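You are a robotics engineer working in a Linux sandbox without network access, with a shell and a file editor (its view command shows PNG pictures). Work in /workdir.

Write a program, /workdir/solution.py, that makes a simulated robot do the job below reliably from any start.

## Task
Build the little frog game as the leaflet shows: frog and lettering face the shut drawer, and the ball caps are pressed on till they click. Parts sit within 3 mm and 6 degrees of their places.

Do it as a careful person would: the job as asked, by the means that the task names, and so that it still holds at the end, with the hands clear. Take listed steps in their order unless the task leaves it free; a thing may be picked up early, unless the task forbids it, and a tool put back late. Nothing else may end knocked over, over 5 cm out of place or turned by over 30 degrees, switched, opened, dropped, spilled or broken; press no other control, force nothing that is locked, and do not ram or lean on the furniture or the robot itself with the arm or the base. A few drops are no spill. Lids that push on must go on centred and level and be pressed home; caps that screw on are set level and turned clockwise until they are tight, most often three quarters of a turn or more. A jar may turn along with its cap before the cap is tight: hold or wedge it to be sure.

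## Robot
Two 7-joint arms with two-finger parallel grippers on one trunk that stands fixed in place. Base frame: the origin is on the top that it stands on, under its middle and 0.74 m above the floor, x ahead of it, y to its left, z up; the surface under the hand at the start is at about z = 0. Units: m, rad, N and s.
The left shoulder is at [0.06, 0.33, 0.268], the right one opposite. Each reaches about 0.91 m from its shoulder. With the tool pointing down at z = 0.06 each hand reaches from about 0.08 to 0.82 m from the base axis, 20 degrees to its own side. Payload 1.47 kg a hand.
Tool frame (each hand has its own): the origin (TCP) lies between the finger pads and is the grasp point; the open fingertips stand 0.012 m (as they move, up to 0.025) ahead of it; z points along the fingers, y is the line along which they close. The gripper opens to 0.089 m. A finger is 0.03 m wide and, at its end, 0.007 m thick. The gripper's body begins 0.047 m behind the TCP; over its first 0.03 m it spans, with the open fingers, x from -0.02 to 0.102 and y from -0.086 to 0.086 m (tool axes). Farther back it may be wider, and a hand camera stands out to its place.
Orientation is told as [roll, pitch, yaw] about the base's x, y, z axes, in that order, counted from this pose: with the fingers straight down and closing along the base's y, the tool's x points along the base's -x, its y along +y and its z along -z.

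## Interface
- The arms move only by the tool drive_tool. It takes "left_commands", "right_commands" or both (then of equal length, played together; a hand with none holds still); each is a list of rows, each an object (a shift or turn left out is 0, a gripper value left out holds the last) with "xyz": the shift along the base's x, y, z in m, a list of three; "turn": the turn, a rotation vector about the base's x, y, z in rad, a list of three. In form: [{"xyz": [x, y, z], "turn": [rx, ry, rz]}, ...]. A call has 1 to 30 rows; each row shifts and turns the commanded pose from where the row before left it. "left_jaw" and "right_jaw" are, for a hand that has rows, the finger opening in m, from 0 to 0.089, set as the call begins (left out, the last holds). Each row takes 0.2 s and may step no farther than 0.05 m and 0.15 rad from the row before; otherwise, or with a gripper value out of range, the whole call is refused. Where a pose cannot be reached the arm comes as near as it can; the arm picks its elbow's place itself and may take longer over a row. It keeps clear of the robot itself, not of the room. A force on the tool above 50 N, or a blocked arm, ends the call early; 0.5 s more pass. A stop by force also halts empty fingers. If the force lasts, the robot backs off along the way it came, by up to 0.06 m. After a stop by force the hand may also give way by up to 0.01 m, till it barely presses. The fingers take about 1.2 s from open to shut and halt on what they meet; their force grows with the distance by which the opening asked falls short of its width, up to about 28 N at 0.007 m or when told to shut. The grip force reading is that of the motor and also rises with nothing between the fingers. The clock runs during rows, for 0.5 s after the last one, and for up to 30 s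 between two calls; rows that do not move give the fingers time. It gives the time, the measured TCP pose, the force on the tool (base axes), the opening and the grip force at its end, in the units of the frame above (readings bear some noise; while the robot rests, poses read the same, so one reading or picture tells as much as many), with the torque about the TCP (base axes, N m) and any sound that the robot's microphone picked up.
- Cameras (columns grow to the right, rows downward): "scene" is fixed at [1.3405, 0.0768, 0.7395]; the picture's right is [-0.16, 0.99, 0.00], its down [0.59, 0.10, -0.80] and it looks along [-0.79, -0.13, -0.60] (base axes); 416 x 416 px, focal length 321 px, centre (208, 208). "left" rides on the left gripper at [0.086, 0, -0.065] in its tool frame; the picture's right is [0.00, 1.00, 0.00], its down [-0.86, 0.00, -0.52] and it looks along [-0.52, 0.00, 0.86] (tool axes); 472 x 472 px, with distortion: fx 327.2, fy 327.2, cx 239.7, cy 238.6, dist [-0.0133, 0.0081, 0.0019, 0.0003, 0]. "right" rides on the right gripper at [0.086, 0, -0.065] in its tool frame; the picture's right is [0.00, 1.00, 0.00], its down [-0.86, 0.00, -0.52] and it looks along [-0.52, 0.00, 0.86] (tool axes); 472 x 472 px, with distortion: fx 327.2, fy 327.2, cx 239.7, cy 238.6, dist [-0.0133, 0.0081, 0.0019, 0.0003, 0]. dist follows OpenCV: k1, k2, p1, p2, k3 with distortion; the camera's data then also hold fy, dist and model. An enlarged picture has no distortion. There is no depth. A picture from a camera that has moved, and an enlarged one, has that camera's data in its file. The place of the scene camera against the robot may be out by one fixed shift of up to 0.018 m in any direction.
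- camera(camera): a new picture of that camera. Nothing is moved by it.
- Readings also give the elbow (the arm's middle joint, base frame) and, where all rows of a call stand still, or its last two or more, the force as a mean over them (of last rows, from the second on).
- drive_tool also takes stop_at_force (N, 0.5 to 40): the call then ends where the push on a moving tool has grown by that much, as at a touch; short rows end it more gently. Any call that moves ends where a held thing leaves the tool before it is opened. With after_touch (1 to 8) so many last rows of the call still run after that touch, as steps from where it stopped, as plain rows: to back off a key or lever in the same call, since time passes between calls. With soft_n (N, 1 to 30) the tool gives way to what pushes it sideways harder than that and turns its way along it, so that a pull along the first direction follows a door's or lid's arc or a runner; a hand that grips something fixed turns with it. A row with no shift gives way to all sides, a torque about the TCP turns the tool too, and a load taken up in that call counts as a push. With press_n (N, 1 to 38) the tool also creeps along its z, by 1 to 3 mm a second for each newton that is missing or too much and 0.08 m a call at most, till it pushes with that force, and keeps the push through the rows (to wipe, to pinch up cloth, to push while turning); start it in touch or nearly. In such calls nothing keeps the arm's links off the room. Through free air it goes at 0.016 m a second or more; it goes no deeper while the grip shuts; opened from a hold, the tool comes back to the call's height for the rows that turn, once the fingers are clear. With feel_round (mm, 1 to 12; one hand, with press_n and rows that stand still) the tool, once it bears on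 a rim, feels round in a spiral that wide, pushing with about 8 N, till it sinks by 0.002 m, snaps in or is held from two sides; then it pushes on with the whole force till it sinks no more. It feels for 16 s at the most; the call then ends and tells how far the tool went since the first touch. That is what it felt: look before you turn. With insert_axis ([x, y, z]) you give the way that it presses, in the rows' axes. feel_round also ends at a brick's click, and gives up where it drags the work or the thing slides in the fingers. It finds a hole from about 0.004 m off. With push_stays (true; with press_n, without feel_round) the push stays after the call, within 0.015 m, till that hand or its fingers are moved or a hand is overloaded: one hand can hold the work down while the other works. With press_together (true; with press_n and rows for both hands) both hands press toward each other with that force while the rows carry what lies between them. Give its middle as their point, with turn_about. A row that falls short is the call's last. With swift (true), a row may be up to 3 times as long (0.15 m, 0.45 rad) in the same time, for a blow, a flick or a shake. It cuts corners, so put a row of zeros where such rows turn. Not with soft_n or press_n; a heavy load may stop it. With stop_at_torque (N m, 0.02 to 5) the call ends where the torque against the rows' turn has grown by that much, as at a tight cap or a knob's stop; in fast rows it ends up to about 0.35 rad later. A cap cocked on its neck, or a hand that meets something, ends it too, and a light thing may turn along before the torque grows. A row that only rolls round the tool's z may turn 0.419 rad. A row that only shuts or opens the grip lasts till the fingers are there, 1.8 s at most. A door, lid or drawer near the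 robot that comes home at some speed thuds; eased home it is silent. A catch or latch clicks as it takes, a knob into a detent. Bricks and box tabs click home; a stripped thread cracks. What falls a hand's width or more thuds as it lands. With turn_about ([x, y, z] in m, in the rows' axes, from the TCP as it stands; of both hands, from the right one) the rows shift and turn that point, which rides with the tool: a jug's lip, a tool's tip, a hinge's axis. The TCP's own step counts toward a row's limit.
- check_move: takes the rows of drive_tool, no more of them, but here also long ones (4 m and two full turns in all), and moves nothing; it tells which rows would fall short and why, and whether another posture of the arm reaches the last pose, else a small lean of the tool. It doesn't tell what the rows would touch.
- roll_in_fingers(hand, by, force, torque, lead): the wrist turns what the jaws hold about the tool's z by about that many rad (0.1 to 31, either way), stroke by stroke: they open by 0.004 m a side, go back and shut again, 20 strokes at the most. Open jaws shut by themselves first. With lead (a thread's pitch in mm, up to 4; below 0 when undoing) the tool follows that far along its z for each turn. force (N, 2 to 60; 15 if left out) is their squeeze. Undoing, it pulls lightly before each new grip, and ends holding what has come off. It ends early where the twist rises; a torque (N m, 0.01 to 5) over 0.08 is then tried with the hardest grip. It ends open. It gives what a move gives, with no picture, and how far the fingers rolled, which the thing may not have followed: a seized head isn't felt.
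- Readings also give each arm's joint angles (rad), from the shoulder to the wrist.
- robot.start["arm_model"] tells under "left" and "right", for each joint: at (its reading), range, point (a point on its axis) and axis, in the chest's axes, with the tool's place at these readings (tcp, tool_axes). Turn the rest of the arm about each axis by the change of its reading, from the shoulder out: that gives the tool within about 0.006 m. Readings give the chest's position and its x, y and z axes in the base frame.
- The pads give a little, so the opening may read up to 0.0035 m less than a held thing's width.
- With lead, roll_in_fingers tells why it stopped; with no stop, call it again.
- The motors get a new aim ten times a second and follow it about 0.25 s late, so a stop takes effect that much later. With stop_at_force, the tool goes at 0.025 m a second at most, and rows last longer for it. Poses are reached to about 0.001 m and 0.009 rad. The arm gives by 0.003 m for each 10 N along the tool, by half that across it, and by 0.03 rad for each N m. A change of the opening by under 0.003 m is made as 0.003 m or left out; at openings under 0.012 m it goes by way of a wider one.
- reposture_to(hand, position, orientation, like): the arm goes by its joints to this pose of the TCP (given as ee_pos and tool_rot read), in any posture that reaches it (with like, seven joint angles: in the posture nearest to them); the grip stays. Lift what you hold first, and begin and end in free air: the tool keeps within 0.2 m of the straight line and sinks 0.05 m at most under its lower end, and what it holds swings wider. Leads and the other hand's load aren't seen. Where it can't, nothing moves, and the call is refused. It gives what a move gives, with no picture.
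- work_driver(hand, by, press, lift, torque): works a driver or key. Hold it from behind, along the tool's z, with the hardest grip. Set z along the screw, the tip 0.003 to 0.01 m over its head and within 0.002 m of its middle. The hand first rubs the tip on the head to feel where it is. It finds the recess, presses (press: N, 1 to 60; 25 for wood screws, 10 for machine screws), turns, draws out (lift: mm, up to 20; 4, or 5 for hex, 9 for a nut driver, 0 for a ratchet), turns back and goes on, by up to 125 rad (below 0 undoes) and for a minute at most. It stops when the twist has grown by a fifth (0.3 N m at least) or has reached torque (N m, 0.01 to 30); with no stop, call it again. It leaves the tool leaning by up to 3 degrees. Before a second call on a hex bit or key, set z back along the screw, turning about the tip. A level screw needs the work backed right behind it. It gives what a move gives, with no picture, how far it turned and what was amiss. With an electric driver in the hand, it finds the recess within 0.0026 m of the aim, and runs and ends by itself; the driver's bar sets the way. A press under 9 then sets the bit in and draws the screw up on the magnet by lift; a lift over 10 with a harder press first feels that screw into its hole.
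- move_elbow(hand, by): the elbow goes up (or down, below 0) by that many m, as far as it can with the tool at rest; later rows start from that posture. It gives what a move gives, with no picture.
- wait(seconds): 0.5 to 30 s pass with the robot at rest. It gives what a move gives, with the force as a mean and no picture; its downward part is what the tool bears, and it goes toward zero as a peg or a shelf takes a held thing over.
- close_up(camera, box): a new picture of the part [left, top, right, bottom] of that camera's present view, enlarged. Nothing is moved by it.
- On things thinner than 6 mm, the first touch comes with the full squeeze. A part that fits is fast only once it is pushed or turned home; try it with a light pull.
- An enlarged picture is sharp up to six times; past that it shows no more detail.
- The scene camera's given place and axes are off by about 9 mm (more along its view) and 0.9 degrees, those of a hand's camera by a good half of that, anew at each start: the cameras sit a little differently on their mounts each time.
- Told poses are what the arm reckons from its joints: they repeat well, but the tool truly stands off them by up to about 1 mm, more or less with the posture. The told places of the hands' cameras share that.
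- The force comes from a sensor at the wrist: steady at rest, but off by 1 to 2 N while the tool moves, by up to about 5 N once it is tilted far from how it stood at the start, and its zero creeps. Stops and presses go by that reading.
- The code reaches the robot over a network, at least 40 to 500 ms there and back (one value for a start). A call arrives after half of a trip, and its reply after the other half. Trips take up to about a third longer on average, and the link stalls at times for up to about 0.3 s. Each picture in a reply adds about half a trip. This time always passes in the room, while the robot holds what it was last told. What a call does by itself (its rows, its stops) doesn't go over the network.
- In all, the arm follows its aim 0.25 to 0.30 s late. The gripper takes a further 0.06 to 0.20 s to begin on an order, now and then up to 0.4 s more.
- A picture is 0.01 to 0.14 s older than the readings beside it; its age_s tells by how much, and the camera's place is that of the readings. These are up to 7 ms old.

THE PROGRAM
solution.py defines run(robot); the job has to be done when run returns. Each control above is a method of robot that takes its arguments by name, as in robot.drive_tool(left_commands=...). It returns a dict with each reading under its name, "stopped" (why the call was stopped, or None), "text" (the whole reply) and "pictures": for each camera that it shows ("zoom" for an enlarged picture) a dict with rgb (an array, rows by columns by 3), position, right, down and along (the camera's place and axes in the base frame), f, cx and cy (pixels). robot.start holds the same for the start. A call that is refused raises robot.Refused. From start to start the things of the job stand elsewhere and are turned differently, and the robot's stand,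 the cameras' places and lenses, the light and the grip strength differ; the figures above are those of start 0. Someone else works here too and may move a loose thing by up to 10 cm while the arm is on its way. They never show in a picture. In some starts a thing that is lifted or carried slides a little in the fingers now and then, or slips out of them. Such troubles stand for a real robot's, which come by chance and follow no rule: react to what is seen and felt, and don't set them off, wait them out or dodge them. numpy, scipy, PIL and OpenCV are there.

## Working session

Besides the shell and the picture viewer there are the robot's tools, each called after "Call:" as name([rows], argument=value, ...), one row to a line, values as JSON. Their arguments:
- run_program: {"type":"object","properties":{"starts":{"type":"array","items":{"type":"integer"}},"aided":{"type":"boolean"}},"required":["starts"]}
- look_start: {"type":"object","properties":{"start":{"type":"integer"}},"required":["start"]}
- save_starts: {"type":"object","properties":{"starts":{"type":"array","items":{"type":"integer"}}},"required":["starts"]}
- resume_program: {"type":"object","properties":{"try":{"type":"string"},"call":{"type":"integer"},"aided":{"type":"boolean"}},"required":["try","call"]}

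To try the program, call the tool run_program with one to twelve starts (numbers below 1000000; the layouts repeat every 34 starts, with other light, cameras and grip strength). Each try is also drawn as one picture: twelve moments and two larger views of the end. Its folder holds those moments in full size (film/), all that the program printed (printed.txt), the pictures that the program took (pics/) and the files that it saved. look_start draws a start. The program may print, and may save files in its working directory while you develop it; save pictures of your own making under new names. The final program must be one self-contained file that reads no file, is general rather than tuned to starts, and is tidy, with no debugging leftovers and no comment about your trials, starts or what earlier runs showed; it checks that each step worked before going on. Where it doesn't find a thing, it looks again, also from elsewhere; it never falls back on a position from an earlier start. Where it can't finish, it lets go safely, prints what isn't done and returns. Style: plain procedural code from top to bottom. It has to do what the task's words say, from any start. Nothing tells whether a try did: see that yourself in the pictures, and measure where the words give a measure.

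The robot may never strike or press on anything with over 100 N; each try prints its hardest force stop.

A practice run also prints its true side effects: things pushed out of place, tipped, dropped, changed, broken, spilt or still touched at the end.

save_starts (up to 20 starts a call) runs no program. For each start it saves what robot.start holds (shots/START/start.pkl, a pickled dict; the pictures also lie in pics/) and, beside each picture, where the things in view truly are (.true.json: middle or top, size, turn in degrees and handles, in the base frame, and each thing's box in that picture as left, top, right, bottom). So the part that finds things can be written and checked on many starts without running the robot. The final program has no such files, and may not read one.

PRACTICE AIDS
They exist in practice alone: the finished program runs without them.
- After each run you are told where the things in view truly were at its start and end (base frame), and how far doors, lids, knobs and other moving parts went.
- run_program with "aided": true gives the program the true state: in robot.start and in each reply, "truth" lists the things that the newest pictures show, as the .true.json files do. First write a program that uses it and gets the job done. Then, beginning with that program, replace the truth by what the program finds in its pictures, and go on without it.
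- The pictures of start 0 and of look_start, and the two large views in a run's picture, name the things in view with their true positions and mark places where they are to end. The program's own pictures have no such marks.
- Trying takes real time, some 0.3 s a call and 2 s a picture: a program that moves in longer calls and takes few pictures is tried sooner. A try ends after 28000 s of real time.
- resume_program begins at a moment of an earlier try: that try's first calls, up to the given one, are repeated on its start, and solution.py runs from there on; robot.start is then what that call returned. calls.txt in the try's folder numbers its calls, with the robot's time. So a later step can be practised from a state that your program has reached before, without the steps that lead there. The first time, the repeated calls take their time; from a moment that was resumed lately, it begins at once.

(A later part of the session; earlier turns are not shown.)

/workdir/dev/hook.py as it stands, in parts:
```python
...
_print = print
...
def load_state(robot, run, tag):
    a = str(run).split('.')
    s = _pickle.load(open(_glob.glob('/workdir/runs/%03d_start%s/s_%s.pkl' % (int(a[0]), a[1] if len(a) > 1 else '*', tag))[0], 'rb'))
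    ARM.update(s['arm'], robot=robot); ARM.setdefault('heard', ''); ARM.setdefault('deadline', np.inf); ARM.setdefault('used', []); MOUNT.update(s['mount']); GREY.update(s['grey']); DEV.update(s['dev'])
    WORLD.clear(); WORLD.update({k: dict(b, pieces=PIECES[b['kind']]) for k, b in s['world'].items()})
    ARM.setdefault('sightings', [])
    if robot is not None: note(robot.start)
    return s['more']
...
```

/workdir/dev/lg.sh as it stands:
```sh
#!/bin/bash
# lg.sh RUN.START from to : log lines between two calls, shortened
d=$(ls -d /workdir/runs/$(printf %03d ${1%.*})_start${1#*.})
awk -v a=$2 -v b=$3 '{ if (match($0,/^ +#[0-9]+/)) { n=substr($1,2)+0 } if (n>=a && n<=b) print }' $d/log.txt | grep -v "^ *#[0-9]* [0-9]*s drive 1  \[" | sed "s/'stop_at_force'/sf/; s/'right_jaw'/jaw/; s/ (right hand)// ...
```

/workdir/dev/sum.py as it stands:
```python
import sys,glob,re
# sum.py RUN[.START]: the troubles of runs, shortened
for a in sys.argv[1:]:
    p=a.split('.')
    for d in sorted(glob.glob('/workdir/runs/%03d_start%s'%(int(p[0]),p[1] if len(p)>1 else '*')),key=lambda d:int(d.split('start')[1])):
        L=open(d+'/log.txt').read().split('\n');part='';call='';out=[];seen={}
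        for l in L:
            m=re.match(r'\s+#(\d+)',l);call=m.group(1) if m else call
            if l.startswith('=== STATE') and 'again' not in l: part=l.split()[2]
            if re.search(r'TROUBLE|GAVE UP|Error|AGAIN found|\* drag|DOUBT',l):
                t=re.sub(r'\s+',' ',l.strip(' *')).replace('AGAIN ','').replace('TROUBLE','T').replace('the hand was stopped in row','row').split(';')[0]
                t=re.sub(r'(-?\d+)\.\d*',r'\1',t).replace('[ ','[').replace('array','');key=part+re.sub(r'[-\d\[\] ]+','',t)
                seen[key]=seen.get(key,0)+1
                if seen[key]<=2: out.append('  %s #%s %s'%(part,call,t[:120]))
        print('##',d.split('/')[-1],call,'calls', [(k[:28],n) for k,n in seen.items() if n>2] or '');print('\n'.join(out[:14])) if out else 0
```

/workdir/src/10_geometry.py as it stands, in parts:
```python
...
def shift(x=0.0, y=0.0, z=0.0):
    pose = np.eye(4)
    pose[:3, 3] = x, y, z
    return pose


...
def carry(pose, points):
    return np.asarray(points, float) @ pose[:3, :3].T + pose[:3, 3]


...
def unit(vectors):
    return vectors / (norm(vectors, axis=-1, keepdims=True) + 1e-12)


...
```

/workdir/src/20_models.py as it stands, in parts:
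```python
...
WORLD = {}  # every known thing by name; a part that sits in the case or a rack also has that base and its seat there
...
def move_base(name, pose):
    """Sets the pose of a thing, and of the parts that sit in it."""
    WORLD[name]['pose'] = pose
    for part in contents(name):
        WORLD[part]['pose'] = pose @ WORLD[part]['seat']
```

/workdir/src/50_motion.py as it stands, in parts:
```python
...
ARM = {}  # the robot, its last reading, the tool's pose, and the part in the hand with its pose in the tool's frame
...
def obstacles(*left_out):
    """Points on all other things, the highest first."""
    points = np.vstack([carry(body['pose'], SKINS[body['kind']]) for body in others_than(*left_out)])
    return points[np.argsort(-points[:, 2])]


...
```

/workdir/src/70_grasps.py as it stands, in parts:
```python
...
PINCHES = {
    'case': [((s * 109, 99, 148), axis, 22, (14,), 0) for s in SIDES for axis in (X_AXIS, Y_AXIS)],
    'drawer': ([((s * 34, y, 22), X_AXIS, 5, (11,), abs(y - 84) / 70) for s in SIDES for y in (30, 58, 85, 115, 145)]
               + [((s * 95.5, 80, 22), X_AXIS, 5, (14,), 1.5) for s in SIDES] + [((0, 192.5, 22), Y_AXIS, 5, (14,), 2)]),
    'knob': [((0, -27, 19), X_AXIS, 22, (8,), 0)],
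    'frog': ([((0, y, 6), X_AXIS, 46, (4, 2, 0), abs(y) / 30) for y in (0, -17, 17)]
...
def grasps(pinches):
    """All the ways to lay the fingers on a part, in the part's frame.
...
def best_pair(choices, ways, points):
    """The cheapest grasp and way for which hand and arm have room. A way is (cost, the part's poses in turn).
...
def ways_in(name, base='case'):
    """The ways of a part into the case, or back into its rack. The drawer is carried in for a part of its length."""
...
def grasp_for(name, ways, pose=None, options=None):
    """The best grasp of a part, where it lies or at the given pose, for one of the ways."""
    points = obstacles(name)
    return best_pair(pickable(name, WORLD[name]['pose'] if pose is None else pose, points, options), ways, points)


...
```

Call:
run_program(starts=[425,435,436,437,438,439,440,441,442,443,444,445])

```text
start 425: the program ran to its end; ended at 822 s after 297 calls; force stops 0; side effects: none; picture: runs/046_start425/film.png
truly, at the start (base frame, m): game case middle [0.376, -0.108, 0.089], turned -32.0 degrees; back board middle [0.103, 0.039, 0.07], turned 135.0 degrees; side board middle [0.138, 0.074, 0.053], turned 135.0 degrees; side board middle [0.173, 0.11, 0.053], turned 135.0 degrees; frog middle [0.479, -0.287, 0.033], turned 145.0 degrees; mill post middle [0.332, 0.127, 0.03], turned 135.0 degrees; bridge middle [0.247, 0.212, 0.033], turned -135.0 degrees; mill post middle [0.297, 0.163, 0.03], turned 135.0 degrees; bridge middle [0.194, 0.265, 0.033], turned -135.0 degrees; mill wheel middle [0.549, -0.392, 0.015], turned 115.0 degrees; score drawer middle [0.67, -0.229, 0.019], turned 53.0 degrees; ball cap middle [0.681, -0.514, 0.013], turned -95.0 degrees; ball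 cap middle [0.57, -0.509, 0.013], turned 127.0 degrees; leaflet middle [0.4, -0.561, 0.133], turned 136.0 degrees
truly, at the end (base frame, m): game case middle [0.456, 0.002, 0.089], turned -47.0 degrees; back board middle [0.53, 0.069, 0.124], turned -47.0 degrees; side board middle [0.383, 0.083, 0.107], turned 42.0 degrees; side board middle [0.53, -0.078, 0.107], turned 42.0 degrees; frog middle [0.456, 0.002, 0.091], turned -48.0 degrees; mill post middle [0.391, -0.021, 0.072], turned 133.0 degrees; bridge middle [0.411, 0.055, 0.075], turned -48.0 degrees; mill post middle [0.427, -0.06, 0.072], turned 133.0 degrees; bridge middle [0.504, -0.047, 0.075], turned 132.0 degrees; mill wheel middle [0.41, -0.041, 0.088], turned -48.0 degrees; score drawer middle [0.434, -0.016, 0.027], turned -47.0 degrees; ball cap middle [0.604, -0.011, 0.186], turned -63.0 degrees; ball cap middle [0.455, 0.151, 0.186], turned 147.0 degrees

start 435: the program ran to its end; ended at 800 s after 277 calls; force stops 0; side effects: none; picture: runs/046_start435/film.png
truly, at the start (base frame, m): game case middle [0.478, -0.027, 0.089], turned 42.0 degrees; back board middle [0.138, 0.074, 0.07], turned 135.0 degrees; side board middle [0.173, 0.11, 0.053], turned 135.0 degrees; side board middle [0.209, 0.145, 0.053], turned 135.0 degrees; frog middle [0.346, -0.283, 0.033], turned -70.0 degrees; mill post middle [0.368, 0.163, 0.03], turned 135.0 degrees; bridge middle [0.283, 0.247, 0.033], turned -135.0 degrees; mill post middle [0.332, 0.198, 0.03], turned 135.0 degrees; bridge middle [0.23, 0.301, 0.033], turned -135.0 degrees; mill wheel middle [0.641, -0.516, 0.015], turned -174.0 degrees; score drawer middle [0.723, -0.223, 0.019], turned 137.0 degrees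; ball cap middle [0.663, -0.401, 0.013], turned 129.0 degrees; ball cap middle [0.487, -0.379, 0.013], turned 84.0 degrees; leaflet middle [0.354, -0.521, 0.133], turned 133.0 degrees
truly, at the end (base frame, m): game case middle [0.478, -0.027, 0.089], turned 42.0 degrees; back board middle [0.413, 0.046, 0.124], turned 42.0 degrees; side board middle [0.398, -0.1, 0.107], turned 132.0 degrees; side board middle [0.559, 0.046, 0.107], turned 132.0 degrees; frog middle [0.479, -0.027, 0.091], turned 42.0 degrees; mill post middle [0.502, -0.092, 0.072], turned -138.0 degrees; bridge middle [0.427, -0.071, 0.075], turned 42.0 degrees; mill post middle [0.541, -0.057, 0.072], turned 42.0 degrees; bridge middle [0.528, 0.02, 0.075], turned 42.0 degrees; mill wheel middle [0.522, -0.075, 0.088], turned 42.0 degrees; score drawer middle [0.497, -0.049, 0.027], turned 42.0 degrees; ball cap middle [0.493, 0.12, 0.186], turned 132.0 degrees; ball cap middle [0.33, -0.027, 0.186], turned -168.0 degrees

start 436: the program ran to its end; ended at 676 s after 277 calls; force stops 0; side effects: none; picture: runs/046_start436/film.png
truly, at the start (base frame, m): game case middle [0.47, -0.102, 0.089], turned 72.0 degrees; back board middle [0.138, 0.004, 0.07], turned 135.0 degrees; side board middle [0.173, 0.039, 0.053], turned 135.0 degrees; side board middle [0.209, 0.074, 0.053], turned 135.0 degrees; frog middle [0.362, -0.303, 0.033], turned -124.0 degrees; mill post middle [0.368, 0.092, 0.03], turned 135.0 degrees; bridge middle [0.283, 0.177, 0.033], turned -135.0 degrees; mill post middle [0.332, 0.127, 0.03], turned 135.0 degrees; bridge middle [0.23, 0.23, 0.033], turned -135.0 degrees; mill wheel middle [0.648, -0.546, 0.015], turned -135.0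 degrees; score drawer middle [0.716, -0.273, 0.019], turned 44.0 degrees; ball cap middle [0.572, -0.522, 0.013], turned 77.0 degrees; ball cap middle [0.756, -0.46, 0.013], turned 139.0 degrees; leaflet middle [0.378, -0.581, 0.133], turned 135.0 degrees
truly, at the end (base frame, m): game case middle [0.47, -0.102, 0.089], turned 72.0 degrees; back board middle [0.376, -0.071, 0.124], turned 72.0 degrees; side board middle [0.436, -0.205, 0.107], turned 162.0 degrees; side board middle [0.503, 0.002, 0.107], turned 162.0 degrees; frog middle [0.471, -0.101, 0.091], turned 72.0 degrees; mill post middle [0.523, -0.146, 0.072], turned 72.0 degrees; bridge middle [0.447, -0.166, 0.075], turned -108.0 degrees; mill post middle [0.54, -0.097, 0.072], turned -108.0 degrees; bridge middle [0.489, -0.036, 0.075], turned -108.0 degrees; mill wheel middle [0.531, -0.122, 0.088], turned -108.0 degrees; score drawer middle [0.498, -0.11, 0.027], turned 72.0 degrees; ball cap middle [0.341, -0.176, 0.186], turned -105.0 degrees; ball cap middle [0.409, 0.034, 0.186], turned 117.0 degrees

start 437: the program ran to its end; ended at 862 s after 307 calls; force stops 0; side effects: none; picture: runs/046_start437/film.png
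truly, at the start (base frame, m): game case middle [0.509, -0.073, 0.089], turned 118.0 degrees; back board middle [0.173, 0.039, 0.07], turned 135.0 degrees; side board middle [0.209, 0.074, 0.053], turned 135.0 degrees; side board middle [0.244, 0.11, 0.053], turned 135.0 degrees; frog middle [0.47, -0.307, 0.033], turned 8.0 degrees; mill post middle [0.403, 0.127, 0.03], turned 135.0 degrees; bridge middle [0.318, 0.212, 0.033], turned -135.0 degrees; mill post middle [0.368, 0.163, 0.03], turned 135.0 degrees; bridge middle [0.265, 0.265, 0.033], turned -135.0 degrees; mill wheel middle [0.614, -0.448, 0.015], turned -10.0 degrees; score drawer middle [0.711, -0.289, 0.019], turned -54.0 degrees; ball cap middle [0.723, -0.509, 0.013], turned 96.0 degrees; ball cap middle [0.525, -0.357, 0.013], turned 65.0 degrees; leaflet middle [0.432, -0.537, 0.133], turned 128.0 degrees
truly, at the end (base frame, m): game case middle [0.461, -0.107, 0.089], turned 78.0 degrees; back board middle [0.365, -0.087, 0.124], turned 78.0 degrees; side board middle [0.439, -0.214, 0.107], turned 168.0 degrees; side board middle [0.483, 0.0, 0.107], turned 168.0 degrees; frog middle [0.463, -0.108, 0.091], turned 78.0 degrees; mill post middle [0.519, -0.146, 0.072], turned -102.0 degrees; bridge middle [0.446, -0.173, 0.075], turned -101.0 degrees; mill post middle [0.53, -0.094, 0.072], turned -102.0 degrees; bridge middle [0.474, -0.04, 0.075], turned -102.0 degrees; mill wheel middle [0.524, -0.121, 0.088], turned -102.0 degrees; score drawer middle [0.489, -0.112, 0.027], turned 78.0 degrees; ball cap middle [0.386, 0.021, 0.186], turned 115.0 degrees; ball cap middle [0.341, -0.194, 0.186], turned 167.0 degrees

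start 438: the program ran to its end; ended at 755 s after 302 calls; force stops 0; side effects: none; picture: runs/046_start438/film.png
truly, at the start (base frame, m): game case middle [0.445, -0.088, 0.089], turned -150.0 degrees; back board middle [0.103, 0.039, 0.07], turned 135.0 degrees; side board middle [0.138, 0.074, 0.053], turned 135.0 degrees; side board middle [0.173, 0.11, 0.053], turned 135.0 degrees; frog middle [0.423, -0.347, 0.033], turned 135.0 degrees; mill post middle [0.332, 0.127, 0.03], turned 135.0 degrees; bridge middle [0.247, 0.212, 0.033], turned -135.0 degrees; mill post middle [0.297, 0.163, 0.03], turned 135.0 degrees; bridge middle [0.194, 0.265, 0.033], turned -135.0 degrees; mill wheel middle [0.519, -0.406, 0.015], turned 35.0 degrees; score drawer middle [0.669, -0.294, 0.019], turned 131.0 degrees; ball cap middle [0.652, -0.535, 0.013], turned -145.0 degrees; ball cap middle [0.572, -0.527, 0.013], turned -156.0 degrees; leaflet middle [0.391, -0.574, 0.133], turned 131.0 degrees
truly, at the end (base frame, m): game case middle [0.429, -0.119, 0.089], turned 154.0 degrees; back board middle [0.386, -0.208, 0.124], turned 154.0 degrees; side board middle [0.527, -0.167, 0.107], turned -116.0 degrees; side board middle [0.331, -0.071, 0.107], turned -116.0 degrees; frog middle [0.43, -0.118, 0.091], turned 154.0 degrees; mill post middle [0.48, -0.073, 0.072], turned 154.0 degrees; bridge middle [0.489, -0.151, 0.075], turned -26.0 degrees; mill post middle [0.433, -0.049, 0.072], turned -26.0 degrees; bridge middle [0.367, -0.091, 0.075], turned 155.0 degrees; mill wheel middle [0.457, -0.061, 0.088], turned 154.0 degrees; score drawer middle [0.441, -0.093, 0.027], turned 154.0 degrees; ball cap middle [0.286, -0.161,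 0.186], turned 169.0 degrees; ball cap middle [0.484, -0.257, 0.186], turned -70.0 degrees

start 439: the program ran to its end; ended at 932 s after 344 calls; force stops 0; side effects: none; picture: runs/046_start439/film.png
truly, at the start (base frame, m): game case middle [0.417, -0.086, 0.089], turned 149.0 degrees; back board middle [0.138, 0.074, 0.07], turned 135.0 degrees; side board middle [0.173, 0.11, 0.053], turned 135.0 degrees; side board middle [0.209, 0.145, 0.053], turned 135.0 degrees; frog middle [0.484, -0.398, 0.033], turned -22.0 degrees; mill post middle [0.368, 0.163, 0.03], turned 135.0 degrees; bridge middle [0.283, 0.247, 0.033], turned -135.0 degrees; mill post middle [0.332, 0.198, 0.03], turned 135.0 degrees; bridge middle [0.23, 0.301, 0.033], turned -135.0 degrees; mill wheel middle [0.676, -0.481, 0.015], turned -121.0 degrees; score drawer middle [0.745, -0.288, 0.019], turned -138.0 degrees; ball cap middle [0.63, -0.387, 0.013], turned -177.0 degrees; ball cap middle [0.587, -0.183, 0.013], turned -76.0 degrees; leaflet middle [0.378, -0.549, 0.133], turned 135.0 degrees
truly, at the end (base frame, m): game case middle [0.417, -0.086, 0.089], turned 149.0 degrees; back board middle [0.367, -0.17, 0.124], turned 149.0 degrees; side board middle [0.511, -0.141, 0.107], turned -121.0 degrees; side board middle [0.324, -0.03, 0.107], turned -121.0 degrees; frog middle [0.417, -0.086, 0.091], turned 150.0 degrees; mill post middle [0.472, -0.043, 0.072], turned 149.0 degrees; bridge middle [0.474, -0.122, 0.075], turned -31.0 degrees; mill post middle [0.428, -0.017, 0.072], turned 149.0 degrees; bridge middle [0.358, -0.052, 0.075], turned 150.0 degrees; mill wheel middle [0.45, -0.03, 0.088], turned -31.0 degrees; score drawer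 middle [0.431, -0.061, 0.027], turned 149.0 degrees; ball cap middle [0.46, -0.228, 0.186], turned -64.0 degrees; ball cap middle [0.271, -0.115, 0.186], turned 131.0 degrees

start 440: the program ran to its end; ended at 2584 s after 989 calls; force stops 0; side effects: none; picture: runs/046_start440/film.png
truly, at the start (base frame, m): game case middle [0.465, -0.05, 0.089], turned -48.0 degrees; back board middle [0.138, 0.074, 0.07], turned 135.0 degrees; side board middle [0.173, 0.11, 0.053], turned 135.0 degrees; side board middle [0.209, 0.145, 0.053], turned 135.0 degrees; frog middle [0.357, -0.185, 0.033], turned 135.0 degrees; mill post middle [0.368, 0.163, 0.03], turned 135.0 degrees; bridge middle [0.283, 0.247, 0.033], turned -135.0 degrees; mill post middle [0.332, 0.198, 0.03], turned 135.0 degrees; bridge middle [0.23, 0.301, 0.033], turned -135.0 degrees; mill wheel middle [0.581, -0.211, 0.015], turned -19.0 degrees; score drawer middle [0.796, -0.308, 0.019], turned -46.0 degrees; ball cap middle [0.4, -0.294, 0.013], turned 120.0 degrees; ball cap middle [0.495, -0.314, 0.013], turned -27.0 degrees; leaflet middle [0.412, -0.527, 0.133], turned 138.0 degrees
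truly, at the end (base frame, m): game case middle [0.532, 0.002, 0.089], turned -49.0 degrees; back board middle [0.138, 0.075, 0.07], turned -45.0 degrees; side board middle [0.173, 0.11, 0.053], turned 135.0 degrees; side board middle [0.209, 0.145, 0.053], turned 135.0 degrees; frog middle [0.532, 0.002, 0.091], turned -49.0 degrees; mill post middle [0.467, -0.019, 0.072], turned 131.0 degrees; bridge middle [0.489, 0.055, 0.075], turned -49.0 degrees; mill post middle [0.501, -0.059, 0.072], turned 131.0 degrees; bridge middle [0.578, -0.048, 0.075], turned 131.0 degrees; mill wheel middle [0.484, -0.04, 0.088], turned 130.0 degrees; score drawer middle [0.511, -0.017, 0.027], turned -49.0 degrees; ball cap middle [0.712, -0.514, 0.013], turned -90.0 degrees; ball cap middle [0.495, -0.314, 0.013], turned -27.0 degrees
gave up back

start 441: the program ran to its end; ended at 994 s after 340 calls; force stops 0; side effects: none; picture: runs/046_start441/film.png
truly, at the start (base frame, m): game case middle [0.419, -0.063, 0.089], turned -131.0 degrees; back board middle [0.138, 0.074, 0.07], turned 135.0 degrees; side board middle [0.173, 0.11, 0.053], turned 135.0 degrees; side board middle [0.209, 0.145, 0.053], turned 135.0 degrees; frog middle [0.487, -0.249, 0.033], turned 158.0 degrees; mill post middle [0.368, 0.163, 0.03], turned 135.0 degrees; bridge middle [0.283, 0.247, 0.033], turned -135.0 degrees; mill post middle [0.332, 0.198, 0.03], turned 135.0 degrees; bridge middle [0.23, 0.301, 0.033], turned -135.0 degrees; mill wheel middle [0.342, -0.248, 0.015], turned -66.0 degrees; score drawer middle [0.725, -0.224, 0.019], turned 137.0 degrees; ball cap middle [0.657, -0.425, 0.013], turned -51.0 degrees; ball cap middle [0.625, -0.368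, 0.013], turned 65.0 degrees; leaflet middle [0.453, -0.531, 0.133], turned 133.0 degrees
truly, at the end (base frame, m): game case middle [0.419, -0.12, 0.089], turned 150.0 degrees; back board middle [0.371, -0.206, 0.124], turned 150.0 degrees; side board middle [0.515, -0.175, 0.107], turned -120.0 degrees; side board middle [0.325, -0.066, 0.107], turned -120.0 degrees; frog middle [0.42, -0.119, 0.091], turned 150.0 degrees; mill post middle [0.474, -0.078, 0.072], turned -30.0 degrees; bridge middle [0.478, -0.156, 0.075], turned 150.0 degrees; mill post middle [0.428, -0.052, 0.072], turned 150.0 degrees; bridge middle [0.36, -0.088, 0.075], turned 150.0 degrees; mill wheel middle [0.452, -0.065, 0.088], turned -30.0 degrees; score drawer middle [0.434, -0.096, 0.027], turned 150.0 degrees; ball cap middle [0.274, -0.152, 0.186], turned 165.0 degrees; ball cap middle [0.465, -0.262, 0.186], turned -75.0 degrees

start 442: the program ran to its end; ended at 754 s after 290 calls; force stops 0; side effects: none; picture: runs/046_start442/film.png
truly, at the start (base frame, m): game case middle [0.416, -0.094, 0.089], turned 38.0 degrees; back board middle [0.138, 0.074, 0.07], turned 135.0 degrees; side board middle [0.173, 0.11, 0.053], turned 135.0 degrees; side board middle [0.209, 0.145, 0.053], turned 135.0 degrees; frog middle [0.601, -0.443, 0.033], turned 111.0 degrees; mill post middle [0.368, 0.163, 0.03], turned 135.0 degrees; bridge middle [0.283, 0.247, 0.033], turned -135.0 degrees; mill post middle [0.332, 0.198, 0.03], turned 135.0 degrees; bridge middle [0.23, 0.301, 0.033], turned -135.0 degrees; mill wheel middle [0.632, -0.012, 0.015], turned -143.0 degrees; score drawer middle [0.693, -0.201, 0.019], turned -140.0 degrees; ball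 cap middle [0.454, -0.32, 0.013], turned 39.0 degrees; ball cap middle [0.808, -0.357, 0.013], turned -92.0 degrees; leaflet middle [0.452, -0.537, 0.133], turned 141.0 degrees
truly, at the end (base frame, m): game case middle [0.416, -0.094, 0.089], turned 38.0 degrees; back board middle [0.355, -0.016, 0.124], turned 38.0 degrees; side board middle [0.33, -0.161, 0.107], turned 128.0 degrees; side board middle [0.502, -0.026, 0.107], turned 128.0 degrees; frog middle [0.416, -0.094, 0.091], turned 38.0 degrees; mill post middle [0.436, -0.161, 0.072], turned -142.0 degrees; bridge middle [0.362, -0.134, 0.075], turned -142.0 degrees; mill post middle [0.476, -0.129, 0.072], turned -141.0 degrees; bridge middle [0.468, -0.051, 0.075], turned -142.0 degrees; mill wheel middle [0.456, -0.144, 0.088], turned 38.0 degrees; score drawer middle [0.434, -0.117, 0.027], turned 38.0 degrees; ball cap middle [0.268, -0.083, 0.186], turned 144.0 degrees; ball cap middle [0.441, 0.052, 0.186], turned 138.0 degrees

start 443: the program ran to its end; ended at 814 s after 297 calls; force stops 0; side effects: none; picture: runs/046_start443/film.png
truly, at the start (base frame, m): game case middle [0.444, -0.063, 0.089], turned 51.0 degrees; back board middle [0.138, 0.074, 0.07], turned 135.0 degrees; side board middle [0.173, 0.11, 0.053], turned 135.0 degrees; side board middle [0.209, 0.145, 0.053], turned 135.0 degrees; frog middle [0.23, -0.122, 0.033], turned 142.0 degrees; mill post middle [0.368, 0.163, 0.03], turned 135.0 degrees; bridge middle [0.283, 0.247, 0.033], turned -135.0 degrees; mill post middle [0.332, 0.198, 0.03], turned 135.0 degrees; bridge middle [0.23, 0.301, 0.033], turned -135.0 degrees; mill wheel middle [0.416, -0.309, 0.015], turned 78.0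 degrees; score drawer middle [0.768, -0.271, 0.019], turned 37.0 degrees; ball cap middle [0.618, -0.364, 0.013], turned 1.0 degrees; ball cap middle [0.513, -0.225, 0.013], turned 21.0 degrees
truly, at the end (base frame, m): game case middle [0.444, -0.063, 0.089], turned 51.0 degrees; back board middle [0.367, 0.0, 0.124], turned 51.0 degrees; side board middle [0.376, -0.148, 0.107], turned 141.0 degrees; side board middle [0.512, 0.022, 0.107], turned 141.0 degrees; frog middle [0.445, -0.063, 0.091], turned 51.0 degrees; mill post middle [0.478, -0.123, 0.072], turned -129.0 degrees; bridge middle [0.4, -0.115, 0.075], turned 51.0 degrees; mill post middle [0.51, -0.083, 0.072], turned -129.0 degrees; bridge middle [0.485, -0.009, 0.075], turned 51.0 degrees; mill wheel middle [0.495, -0.103, 0.088], turned -129.0 degrees; score drawer middle [0.465, -0.082, 0.027], turned 51.0 degrees; ball cap middle [0.435, 0.085, 0.186], turned 152.0 degrees; ball cap middle [0.297, -0.086, 0.186], turned 100.0 degrees

start 444: the program ran to its end; ended at 760 s after 294 calls; force stops 0; side effects: rana wheel on the floor; picture: runs/046_start444/film.png
truly, at the start (base frame, m): game case middle [0.388, -0.096, 0.089], turned 50.0 degrees; back board middle [0.138, 0.074, 0.07], turned 135.0 degrees; side board middle [0.173, 0.11, 0.053], turned 135.0 degrees; side board middle [0.209, 0.145, 0.053], turned 135.0 degrees; frog middle [0.569, -0.401, 0.033], turned 25.0 degrees; mill post middle [0.368, 0.163, 0.03], turned 135.0 degrees; bridge middle [0.283, 0.247, 0.033], turned -135.0 degrees; mill post middle [0.332, 0.198, 0.03], turned 135.0 degrees; bridge middle [0.23, 0.301, 0.033], turned -135.0 degrees; mill wheel middle [0.613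, 0.016, 0.015], turned 116.0 degrees; score drawer middle [0.689, -0.212, 0.019], turned 122.0 degrees; ball cap middle [0.733, -0.41, 0.013], turned 25.0 degrees; ball cap middle [0.49, -0.259, 0.013], turned 148.0 degrees; leaflet middle [0.373, -0.52, 0.133], turned 129.0 degrees
truly, at the end (base frame, m): game case middle [0.388, -0.096, 0.089], turned 50.0 degrees; back board middle [0.138, 0.074, 0.07], turned 135.0 degrees; side board middle [0.173, 0.11, 0.053], turned 135.0 degrees; side board middle [0.209, 0.145, 0.053], turned 135.0 degrees; frog middle [0.39, -0.096, 0.091], turned 50.0 degrees; mill post middle [0.421, -0.157, 0.072], turned -130.0 degrees; bridge middle [0.343, -0.147, 0.075], turned -130.0 degrees; mill post middle [0.454, -0.117, 0.072], turned -130.0 degrees; bridge middle [0.431, -0.042, 0.075], turned -130.0 degrees; mill wheel middle [1.381, 1.292, -0.725], turned 21.0 degrees; score drawer middle [0.41, -0.114, 0.027], turned 50.0 degrees; ball cap middle [0.733, -0.41, 0.013], turned 25.0 degrees; ball cap middle [0.509, 0.109, 0.013], turned -180.0 degrees
gave up wheel

start 445: the program ran to its end; ended at 1012 s after 397 calls; force stops 0; side effects: none; picture: runs/046_start445/film.png
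truly, at the start (base frame, m): game case middle [0.493, 0.005, 0.089], turned 130.0 degrees; back board middle [0.138, 0.074, 0.07], turned 135.0 degrees; side board middle [0.173, 0.11, 0.053], turned 135.0 degrees; side board middle [0.209, 0.145, 0.053], turned 135.0 degrees; frog middle [0.307, -0.091, 0.033], turned -71.0 degrees; mill post middle [0.368, 0.163, 0.03], turned 135.0 degrees; bridge middle [0.283, 0.247, 0.033], turned -135.0 degrees; mill post middle [0.332, 0.198, 0.03], turned 135.0 degrees; bridge middle [0.23, 0.301, 0.033], turned -135.0 degrees; mill wheel middle [0.604, -0.194, 0.015], turned 32.0 degrees; score drawer middle [0.784, -0.293, 0.019], turned 60.0 degrees; ball cap middle [0.397, -0.187, 0.013], turned -111.0 degrees; ball cap middle [0.664, -0.473, 0.013], turned 129.0 degrees; leaflet middle [0.431, -0.464, 0.133], turned 138.0 degrees
truly, at the end (base frame, m): game case middle [0.487, -0.001, 0.089], turned 53.0 degrees; back board middle [0.409, 0.059, 0.124], turned 53.0 degrees; side board middle [0.422, -0.088, 0.107], turned 143.0 degrees; side board middle [0.553, 0.086, 0.107], turned 143.0 degrees; frog middle [0.488, -0.001, 0.091], turned 53.0 degrees; mill post middle [0.522, -0.06, 0.072], turned 53.0 degrees; bridge middle [0.445, -0.054, 0.075], turned 53.0 degrees; mill post middle [0.554, -0.019, 0.072], turned -127.0 degrees; bridge middle [0.527, 0.055, 0.075], turned 53.0 degrees; mill wheel middle [0.539, -0.04, 0.088], turned -128.0 degrees; score drawer middle [0.51, -0.018, 0.027], turned 53.0 degrees; ball cap middle [0.474, 0.147, 0.186], turned 130.0 degrees; ball cap middle [0.341, -0.028, 0.186], turned -2.0 degrees
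```

```bash
cd /workdir; python dev/sum.py 46 | cut -c1-150 | grep -v "^## .*calls $" | head -50; grep -h LENS runs/046_start42*/log.txt; grep -n "STATE wheel" runs/046_start444/log.txt;  grep -n "STATE back" runs/046_start440/log.txt
```

```text
  wheel #180 found wheel [547 -447 14 0 0 115 ] moved [-2 -55]
  wheel #161 found wheel [575 -448 13 0 0 6 ] moved [-65 68]
  drawer #68 found drawer [732 -372 -0 -0 0 -56] moved [87 -35]
  frog #62 T the frog slipped from the fingers
  cap2 #298 T row 3 (right hand): the held thing left the tool
  cap2 #310 found cap 2 [626 -331 12 -94 -52 -94] moved [43 -165]
  cap2 #336 DOUBT drawer
## 046_start440 989 calls [('backTnograspwasfoundfortheba', 8), ('backfoundbackmoved', 7)]
  drawer #51 found case [532 3 0 0 0 -49] moved [67 52]
  back #293 T no grasp was found for the back
  back #351 T no grasp was found for the back
  back #357 T the back slipped from the fingers
  back #368 found back [138 73 4 0 0 -45 ] moved [-0 -1]
  back #407 found back [138 76 4 -3 -8 134] moved [-0 1]
  back #416 T row 1 (right hand): the force on the tool changed by as much as was asked
  back #970 GAVE UP back a step was tried again and again without success []
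## 046_start444 294 calls [('wheelTthewheelwasnotfoundaga', 3)]
  wheel #186 T row 9 (right hand): the held thing left the tool
  wheel #222 T the wheel was not found again
  wheel #257 T the wheel was not found again
  wheel #294 GAVE UP wheel the wheel was not found again []
  wheel #242 found wheel [266 -164 13 0 0 0] moved [-24 -55]
  cap1 #340 T row 21 (right hand): the held thing left the tool
  cap1 #352 found cap 1 [519 -285 11 -99 -43 -100] moved [-25 -121]
  * LENS [ 83.3   0.1 -59.9] [ 0.6 -0.7  0. ] [  4.   -1.3 -18.4  -0.6   0.3   0.2]
253:=== STATE wheel call 177
307:=== STATE back call 215
```

```bash
cd /workdir; dev/lg.sh 46.444 177 190 'move_' | cut -c1-170; echo; dev/lg.sh 46.440 28 70 'view\|drive\|move_' | cut -c1-150; dev/lg.sh 46.440 215 240 'view\|move_' | cut -c1-150
```

```text
 #177 view 45 right
 * refit case right 0.94 186 [0. -0. 0.1 -0. 0.1 -0. ]
 * seat post 2 1 0.89 118 [-0.6 -0. -0. 0.1 0. 0. ]
=== STATE wheel call 177
 * grasp wheel 0.69 [0. 0. 11.7 -180. -0. 0. ] 42.7 None
 #178 468s drive 8 {jaw: 0.0427} [613.1 14.2 239.6] F [-0.1 -0.3 -0.3] w 42.4 j [0.3 -1.4] 
 #179 474s drive 4 {sf: 10, jaw: 0.0427} [612.1 14.7 95.6] F [-0.2 -0.1 -0.5] w 42.4 j [0.3 -1.3] 
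 #181 view 46 right
 * confirm wheel 0.95 0.96 [-0. -0.4 -0. 0. 0. 0.1]
 #182 479s drive 3 {sf: 5} [613.7 14.8 25.7] F [-0.2 -0.3 -0.4] w 42.4 j [0.3 -1.3] 
 #183 481s drive 2 {jaw: 0.0} [613.8 14.9 26.1] F [-0.2 -0.1 -0.4] w 28.3 j [0.3 -1.3] 
 #185 484s drive 1 {sf: 15} [613.1 14.6 50.8] F [-0.2 -0.1 -0.9] w 28.3 j [0.3 -1.3] 
 #186 488s drive 30 [584.8 -30. 144.3] F [-0.1 0. -0.6] w 0.0 j [0.2 -0.5] stopped in row 9: the held thing left the tool
 * TROUBLE the hand was stopped in row 9: the held thing left the tool
 #187 489s drive 2 {jaw: 0.0} [584.8 -30. 144.3] F [-0.1 0. -0.8] w 0.0 j [0.2 -0.5] HEARD thud, thud
 * AGAIN wheel
=== STATE again188 call 188
 #189 493s drive 15 {jaw: 0.089} [646.8 -80.2 310.5] F [-0.3 0. -0.5] w 88.8 j [-0.1 0.9] 
 #190 view 47 right

 * confirm frog 0.81 0.72 [-0.7 0.5 0. 0. -0. 0.5]
 * hold 1 0.6 [0.1 0. -0.5 0. 0.1 -0. ]
 * follow [-0.3 0.4 0.7 -0.2 0.4 -0.4]
 * grasp case -0.0 [109. 99. 159. -0. -180. -0.] 36 None
 * refit case right 0.32 140 [3.1 1.5 0.1 0. -0. -0.5]
 * AGAIN case
=== STATE again48 call 48
 * AGAIN found case [532. 3. 0.3 0. 0. -49.3] moved [67.3 52.4]
 * refit case right 0.92 229 [-0.3 -0.1 0.2 -0. 0. -0. ]
 * refit case right 0.94 229 [0. 0. 0.5 -0. 0. 0. ]
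 * lane 1 [0. 0. 0. 0. 0. 0.] ['cap 2']
 * grasp cap 2 0.01 [13.9 0. 18. -127.3 -0. 127.3] 39 None
 * confirm cap 2 0.95 0.95 [0. 0.3 0.4 0.5 -0. 0. ]
 * hold 1 0.92 [0. -0. 0.2 -0. 0.6 0. ]
 * follow [-0. -0.6 -0.8 0.2 -0.2 0. ]
 * refit case right 0.95 184 [-0. 0.1 0.9 0. 0. -0. ]
 * seat wheel 1 0.9 100 [-0.2 0.6 -0.1 -0.1 -0.1 -0.5]
=== STATE back call 215
 * grasp back 0.67 [-8. 0. 132.3 179.9 0. 5.2] 20.0 False
 #216 530s drive 30 {jaw: np.float64(0.02)} [249.2 61.4 240.1] F [-0.1 -0.3 0.2] w 20.4 j [-0.7 -0.1] 
 #217 533s drive 13 {jaw: np.float64(0.02)} [144.8 65.2 238.5] F [0.1 -0.1 0.2] w 20.4 j [-0.6 -0.9] 
 #219 536s drive 1 {sf: 10, jaw: np.float64(0.02)} [145.9 65.2 206.2] F [0.2 -0.1 0.4] w 20.4 j [-0.6 -0.9] 
 * refit board rack right 0.97 242 [-0.1 -0.7 0.5 0. -0.1 0.1]
 * confirm back 0.89 [-0.1 0. 0. -0. 0. 0. ]
 #222 541s drive 3 {sf: 5} [144.3 68. 136.3] F [0.2 -0.1 0.3] w 20.4 j [-0.6 -1. ] 
 #223 543s drive 2 {jaw: 0.0} [144.3 68. 136.3] F [0.2 -0.3 0.3] w 6.0 j [-0.6 -1. ] 
 #225 545s drive 1 {sf: 15} [144.3 68.4 161.8] F [-0.1 -0.2 -0.7] w 6.0 j [-0.7 -0.9] 
 #226 552s drive 30 [130.9 79. 358.3] F [-0.1 -0.1 -0.3] w 6.0 j [-0.2 2.1] 
 #228 561s drive 5 {sf: 10} [131.7 79.5 165.9] F [-0.1 0.2 -0.5] w 6.0 j [-0.2 2.3] 
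 * refit board rack right 0.97 186 [-0.7 0.1 0.5 -0. 0.1 -0. ]
 * refit board rack scene 0.93 204 [2.5 0.5 0. 0. 0. -0. ]
 * hold 2 0.84 [0.1 -0.1 0.2 -0.2 0. -0.1]
 #231 565s drive 14 {sf: 5} [130.9 80.6 136.4] F [0.1 0. -0.1] w 6.0 j [-0.2 2.2] stopped in row 14: FORCE
 * follow [-0.5 -1. 0. -0.4 -0.1 0. ]
 #232 566s drive 2 {jaw: 0.014} [130.9 80.6 136.3] F [0. -0.1 0.3] w 14.0 j [-0.2 2.2] 
 #234 570s drive 4 {sf: 15} [129.2 83.3 191.1] F [-0.2 0.2 0.4] w 14.0 j [-0.2 2.3] 
 * grasp back 0.67 [-8. 0. 132.3 179.9 0. 5.2] 20.0 False
 #235 579s drive 1 {jaw: np.float64(0.02)} [129.2 81.7 207. ] F [0. -0.1 0.4] w 20.0 j [-0.2 2.3] 
 * refit board rack right 0.97 242 [-0.3 -0.4 0.7 -0.3 0. -0. ]
 * confirm back 0.88 [-0. -0.2 0. -0.1 0. 0. ]
 #237 582s drive 3 {sf: 5} [132.8 78.8 135.8] F [-0.3 0. 0.2] w 20.0 j [-0.2 2.3] 
 #238 584s drive 2 {jaw: 0.0} [132.8 78.8 136. ] F [-0.2 -1. 2.4] w 6.0 j [-0.2 2.3] 
 #240 586s drive 1 {sf: 15} [133.1 78.4 161.6] F [-0.1 -0.1 -0.6] w 6.0 j [-0.1 2.3] 
```

```bash
cd /workdir; cat dev/off.py | head -30; grep -l "AGAIN found case" runs/0[2-4]*/log.txt | while read f; do awk '/=== STATE [a-z]+[0-9]? call/{s=$3} /AGAIN found case/{print s}' $f; done | sort | uniq -c; cat > /tmp/r.py <<'E'
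exec(open('/workdir/dev/off.py').read())
import time
load_state(None,'46.440','back')
trace=lambda *a:None
def ok(name,res):
    ch=[dict(g,reserve=res) for g in grasps(PINCHES[WORLD[name]['kind']])]
    t=time.time();p=best_pair(ch,ways_in(name),obstacles(name));return (round(p['cost'],1) if p else None),round(time.time()-t,1)
c0=WORLD['case']['pose'].copy();out=unit((c0[:3,3]-ARM['shoulder'])*[1,1,0])
for d in (0,-10,-20,-30,-45,-60):
    move_base('case',shift(*out*d)@c0)
    r=lambda p:round(norm(carry(WORLD['case']['pose'],p)[:2]-ARM['shoulder'][:2]))
    g=[grasp_for(n,ways_in(n)) for n in('cap 1','cap 2')]
    _print(d,'back r',r((0,99,0)),ok('back',0),ok('back',.05),ok('back',.12),'sides',r((-109,20,0)),r((109,20,0)),ok('side 1',.05),ok('side 2',.05),'caps',r((-110,100,0)),r((110,100,0)),[x and round(x['cost'],1) for x in g])
E
export OMP_NUM_THREADS=1 OPENBLAS_NUM_THREADS=1; timeout 500 python /tmp/r.py
```

```text
"""offline helpers: exec src into this namespace"""
import glob,pickle,sys,time,json
for _f in sorted(glob.glob('/workdir/src/[0-9]*.py')): exec(compile(open(_f).read(),_f,'exec'))
np.set_printoptions(precision=2,suppress=True,linewidth=170)
def kload(run,tag):
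    P=pickle.load(open(glob.glob(f'/workdir/runs/{run}*/k_{tag}.pkl')[0],'rb'));h=P['hand'];r=P['reading']
    hh=h if h!='scene' else 'right'
    T=frame(Rotation.from_euler('xyz',r[hh+'_tool_rot']).as_matrix()@np.diag([-1.,1,-1]),1000*np.array(r[hh+'_ee_pos']))
    if h not in GREY: GREY[h]=table_grey(pickle.load(open('/workdir/shots/0/start.pkl','rb'))['pictures'][h]);MOUNT.setdefault(h,np.eye(4))
    return view_of(P,h,hand_body(T,r[hh+'_width']*1000))
def draw(view,bodies,others=[],size=520,txt='',found=True):
    k=size/view['size'];im=cv2.resize((255*(view['rgb'][:,:,::-1]/255)**.75).astype(np.uint8),(size,size),interpolation=cv2.INTER_CUBIC)
    for b in bodies:
        p,n,c=outline(dict(view,screens=[s for s in view['screens'] if 'kind' not in s]),b,[o for o in others+bodies if o is not b])
        for q in (project(view,carry(b['pose'],p))+.5)*k-.5: cv2.circle(im,tuple((q*16).astype(int)),20,(255,0,255),-1,cv2.LINE_AA,4)
        for m in b.get('matches',[]):
            if m['view'] is view and found:
                for q in (m['pixels']+.5)*k-.5: cv2.circle(im,tuple((q*16).astype(int)),12,(255,255,0),-1,cv2.LINE_AA,4)
    cv2.putText(im,txt,(4,14),0,.5,(0,255,255),1);return im
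def sheet(ims,cols,f='/tmp/a.png'):
    h=max(i.shape[0] for i in ims);w=max(i.shape[1] for i in ims)
    ims=[np.pad(i,((0,h-i.shape[0]),(0,w-i.shape[1]),(0,0))) for i in ims]
    while len(ims)%cols: ims.append(np.zeros_like(ims[0]))
    cv2.imwrite(f,np.vstack([np.hstack(ims[i:i+cols]) for i in range(0,len(ims),cols)]))
def six(T): return np.r_[T[:3,3],Rotation.from_matrix(T[:3,:3]).as_rotvec()/DEG]
def ortho(view,T,lim,px=520,grid=5):
    """view re-projected on the x-y plane of T"""
    a0,a1,b0,b1=lim;s=max(a1-a0,b1-b0)/px
    A,B=np.meshgrid(np.arange(a0,a1,s),np.arange(b1,b0,-s))
    im=sample(view['rgb'],project(view,carry(T,np.dstack([A,B,0*A]))))[:,:,::-1]
     42 drawerTraceback (most recent call last):
  File "/tmp/r.py", line 3, in <module>
    load_state(None,'46.440','back')
    ^^^^^^^^^^
NameError: name 'load_state' is not defined
```

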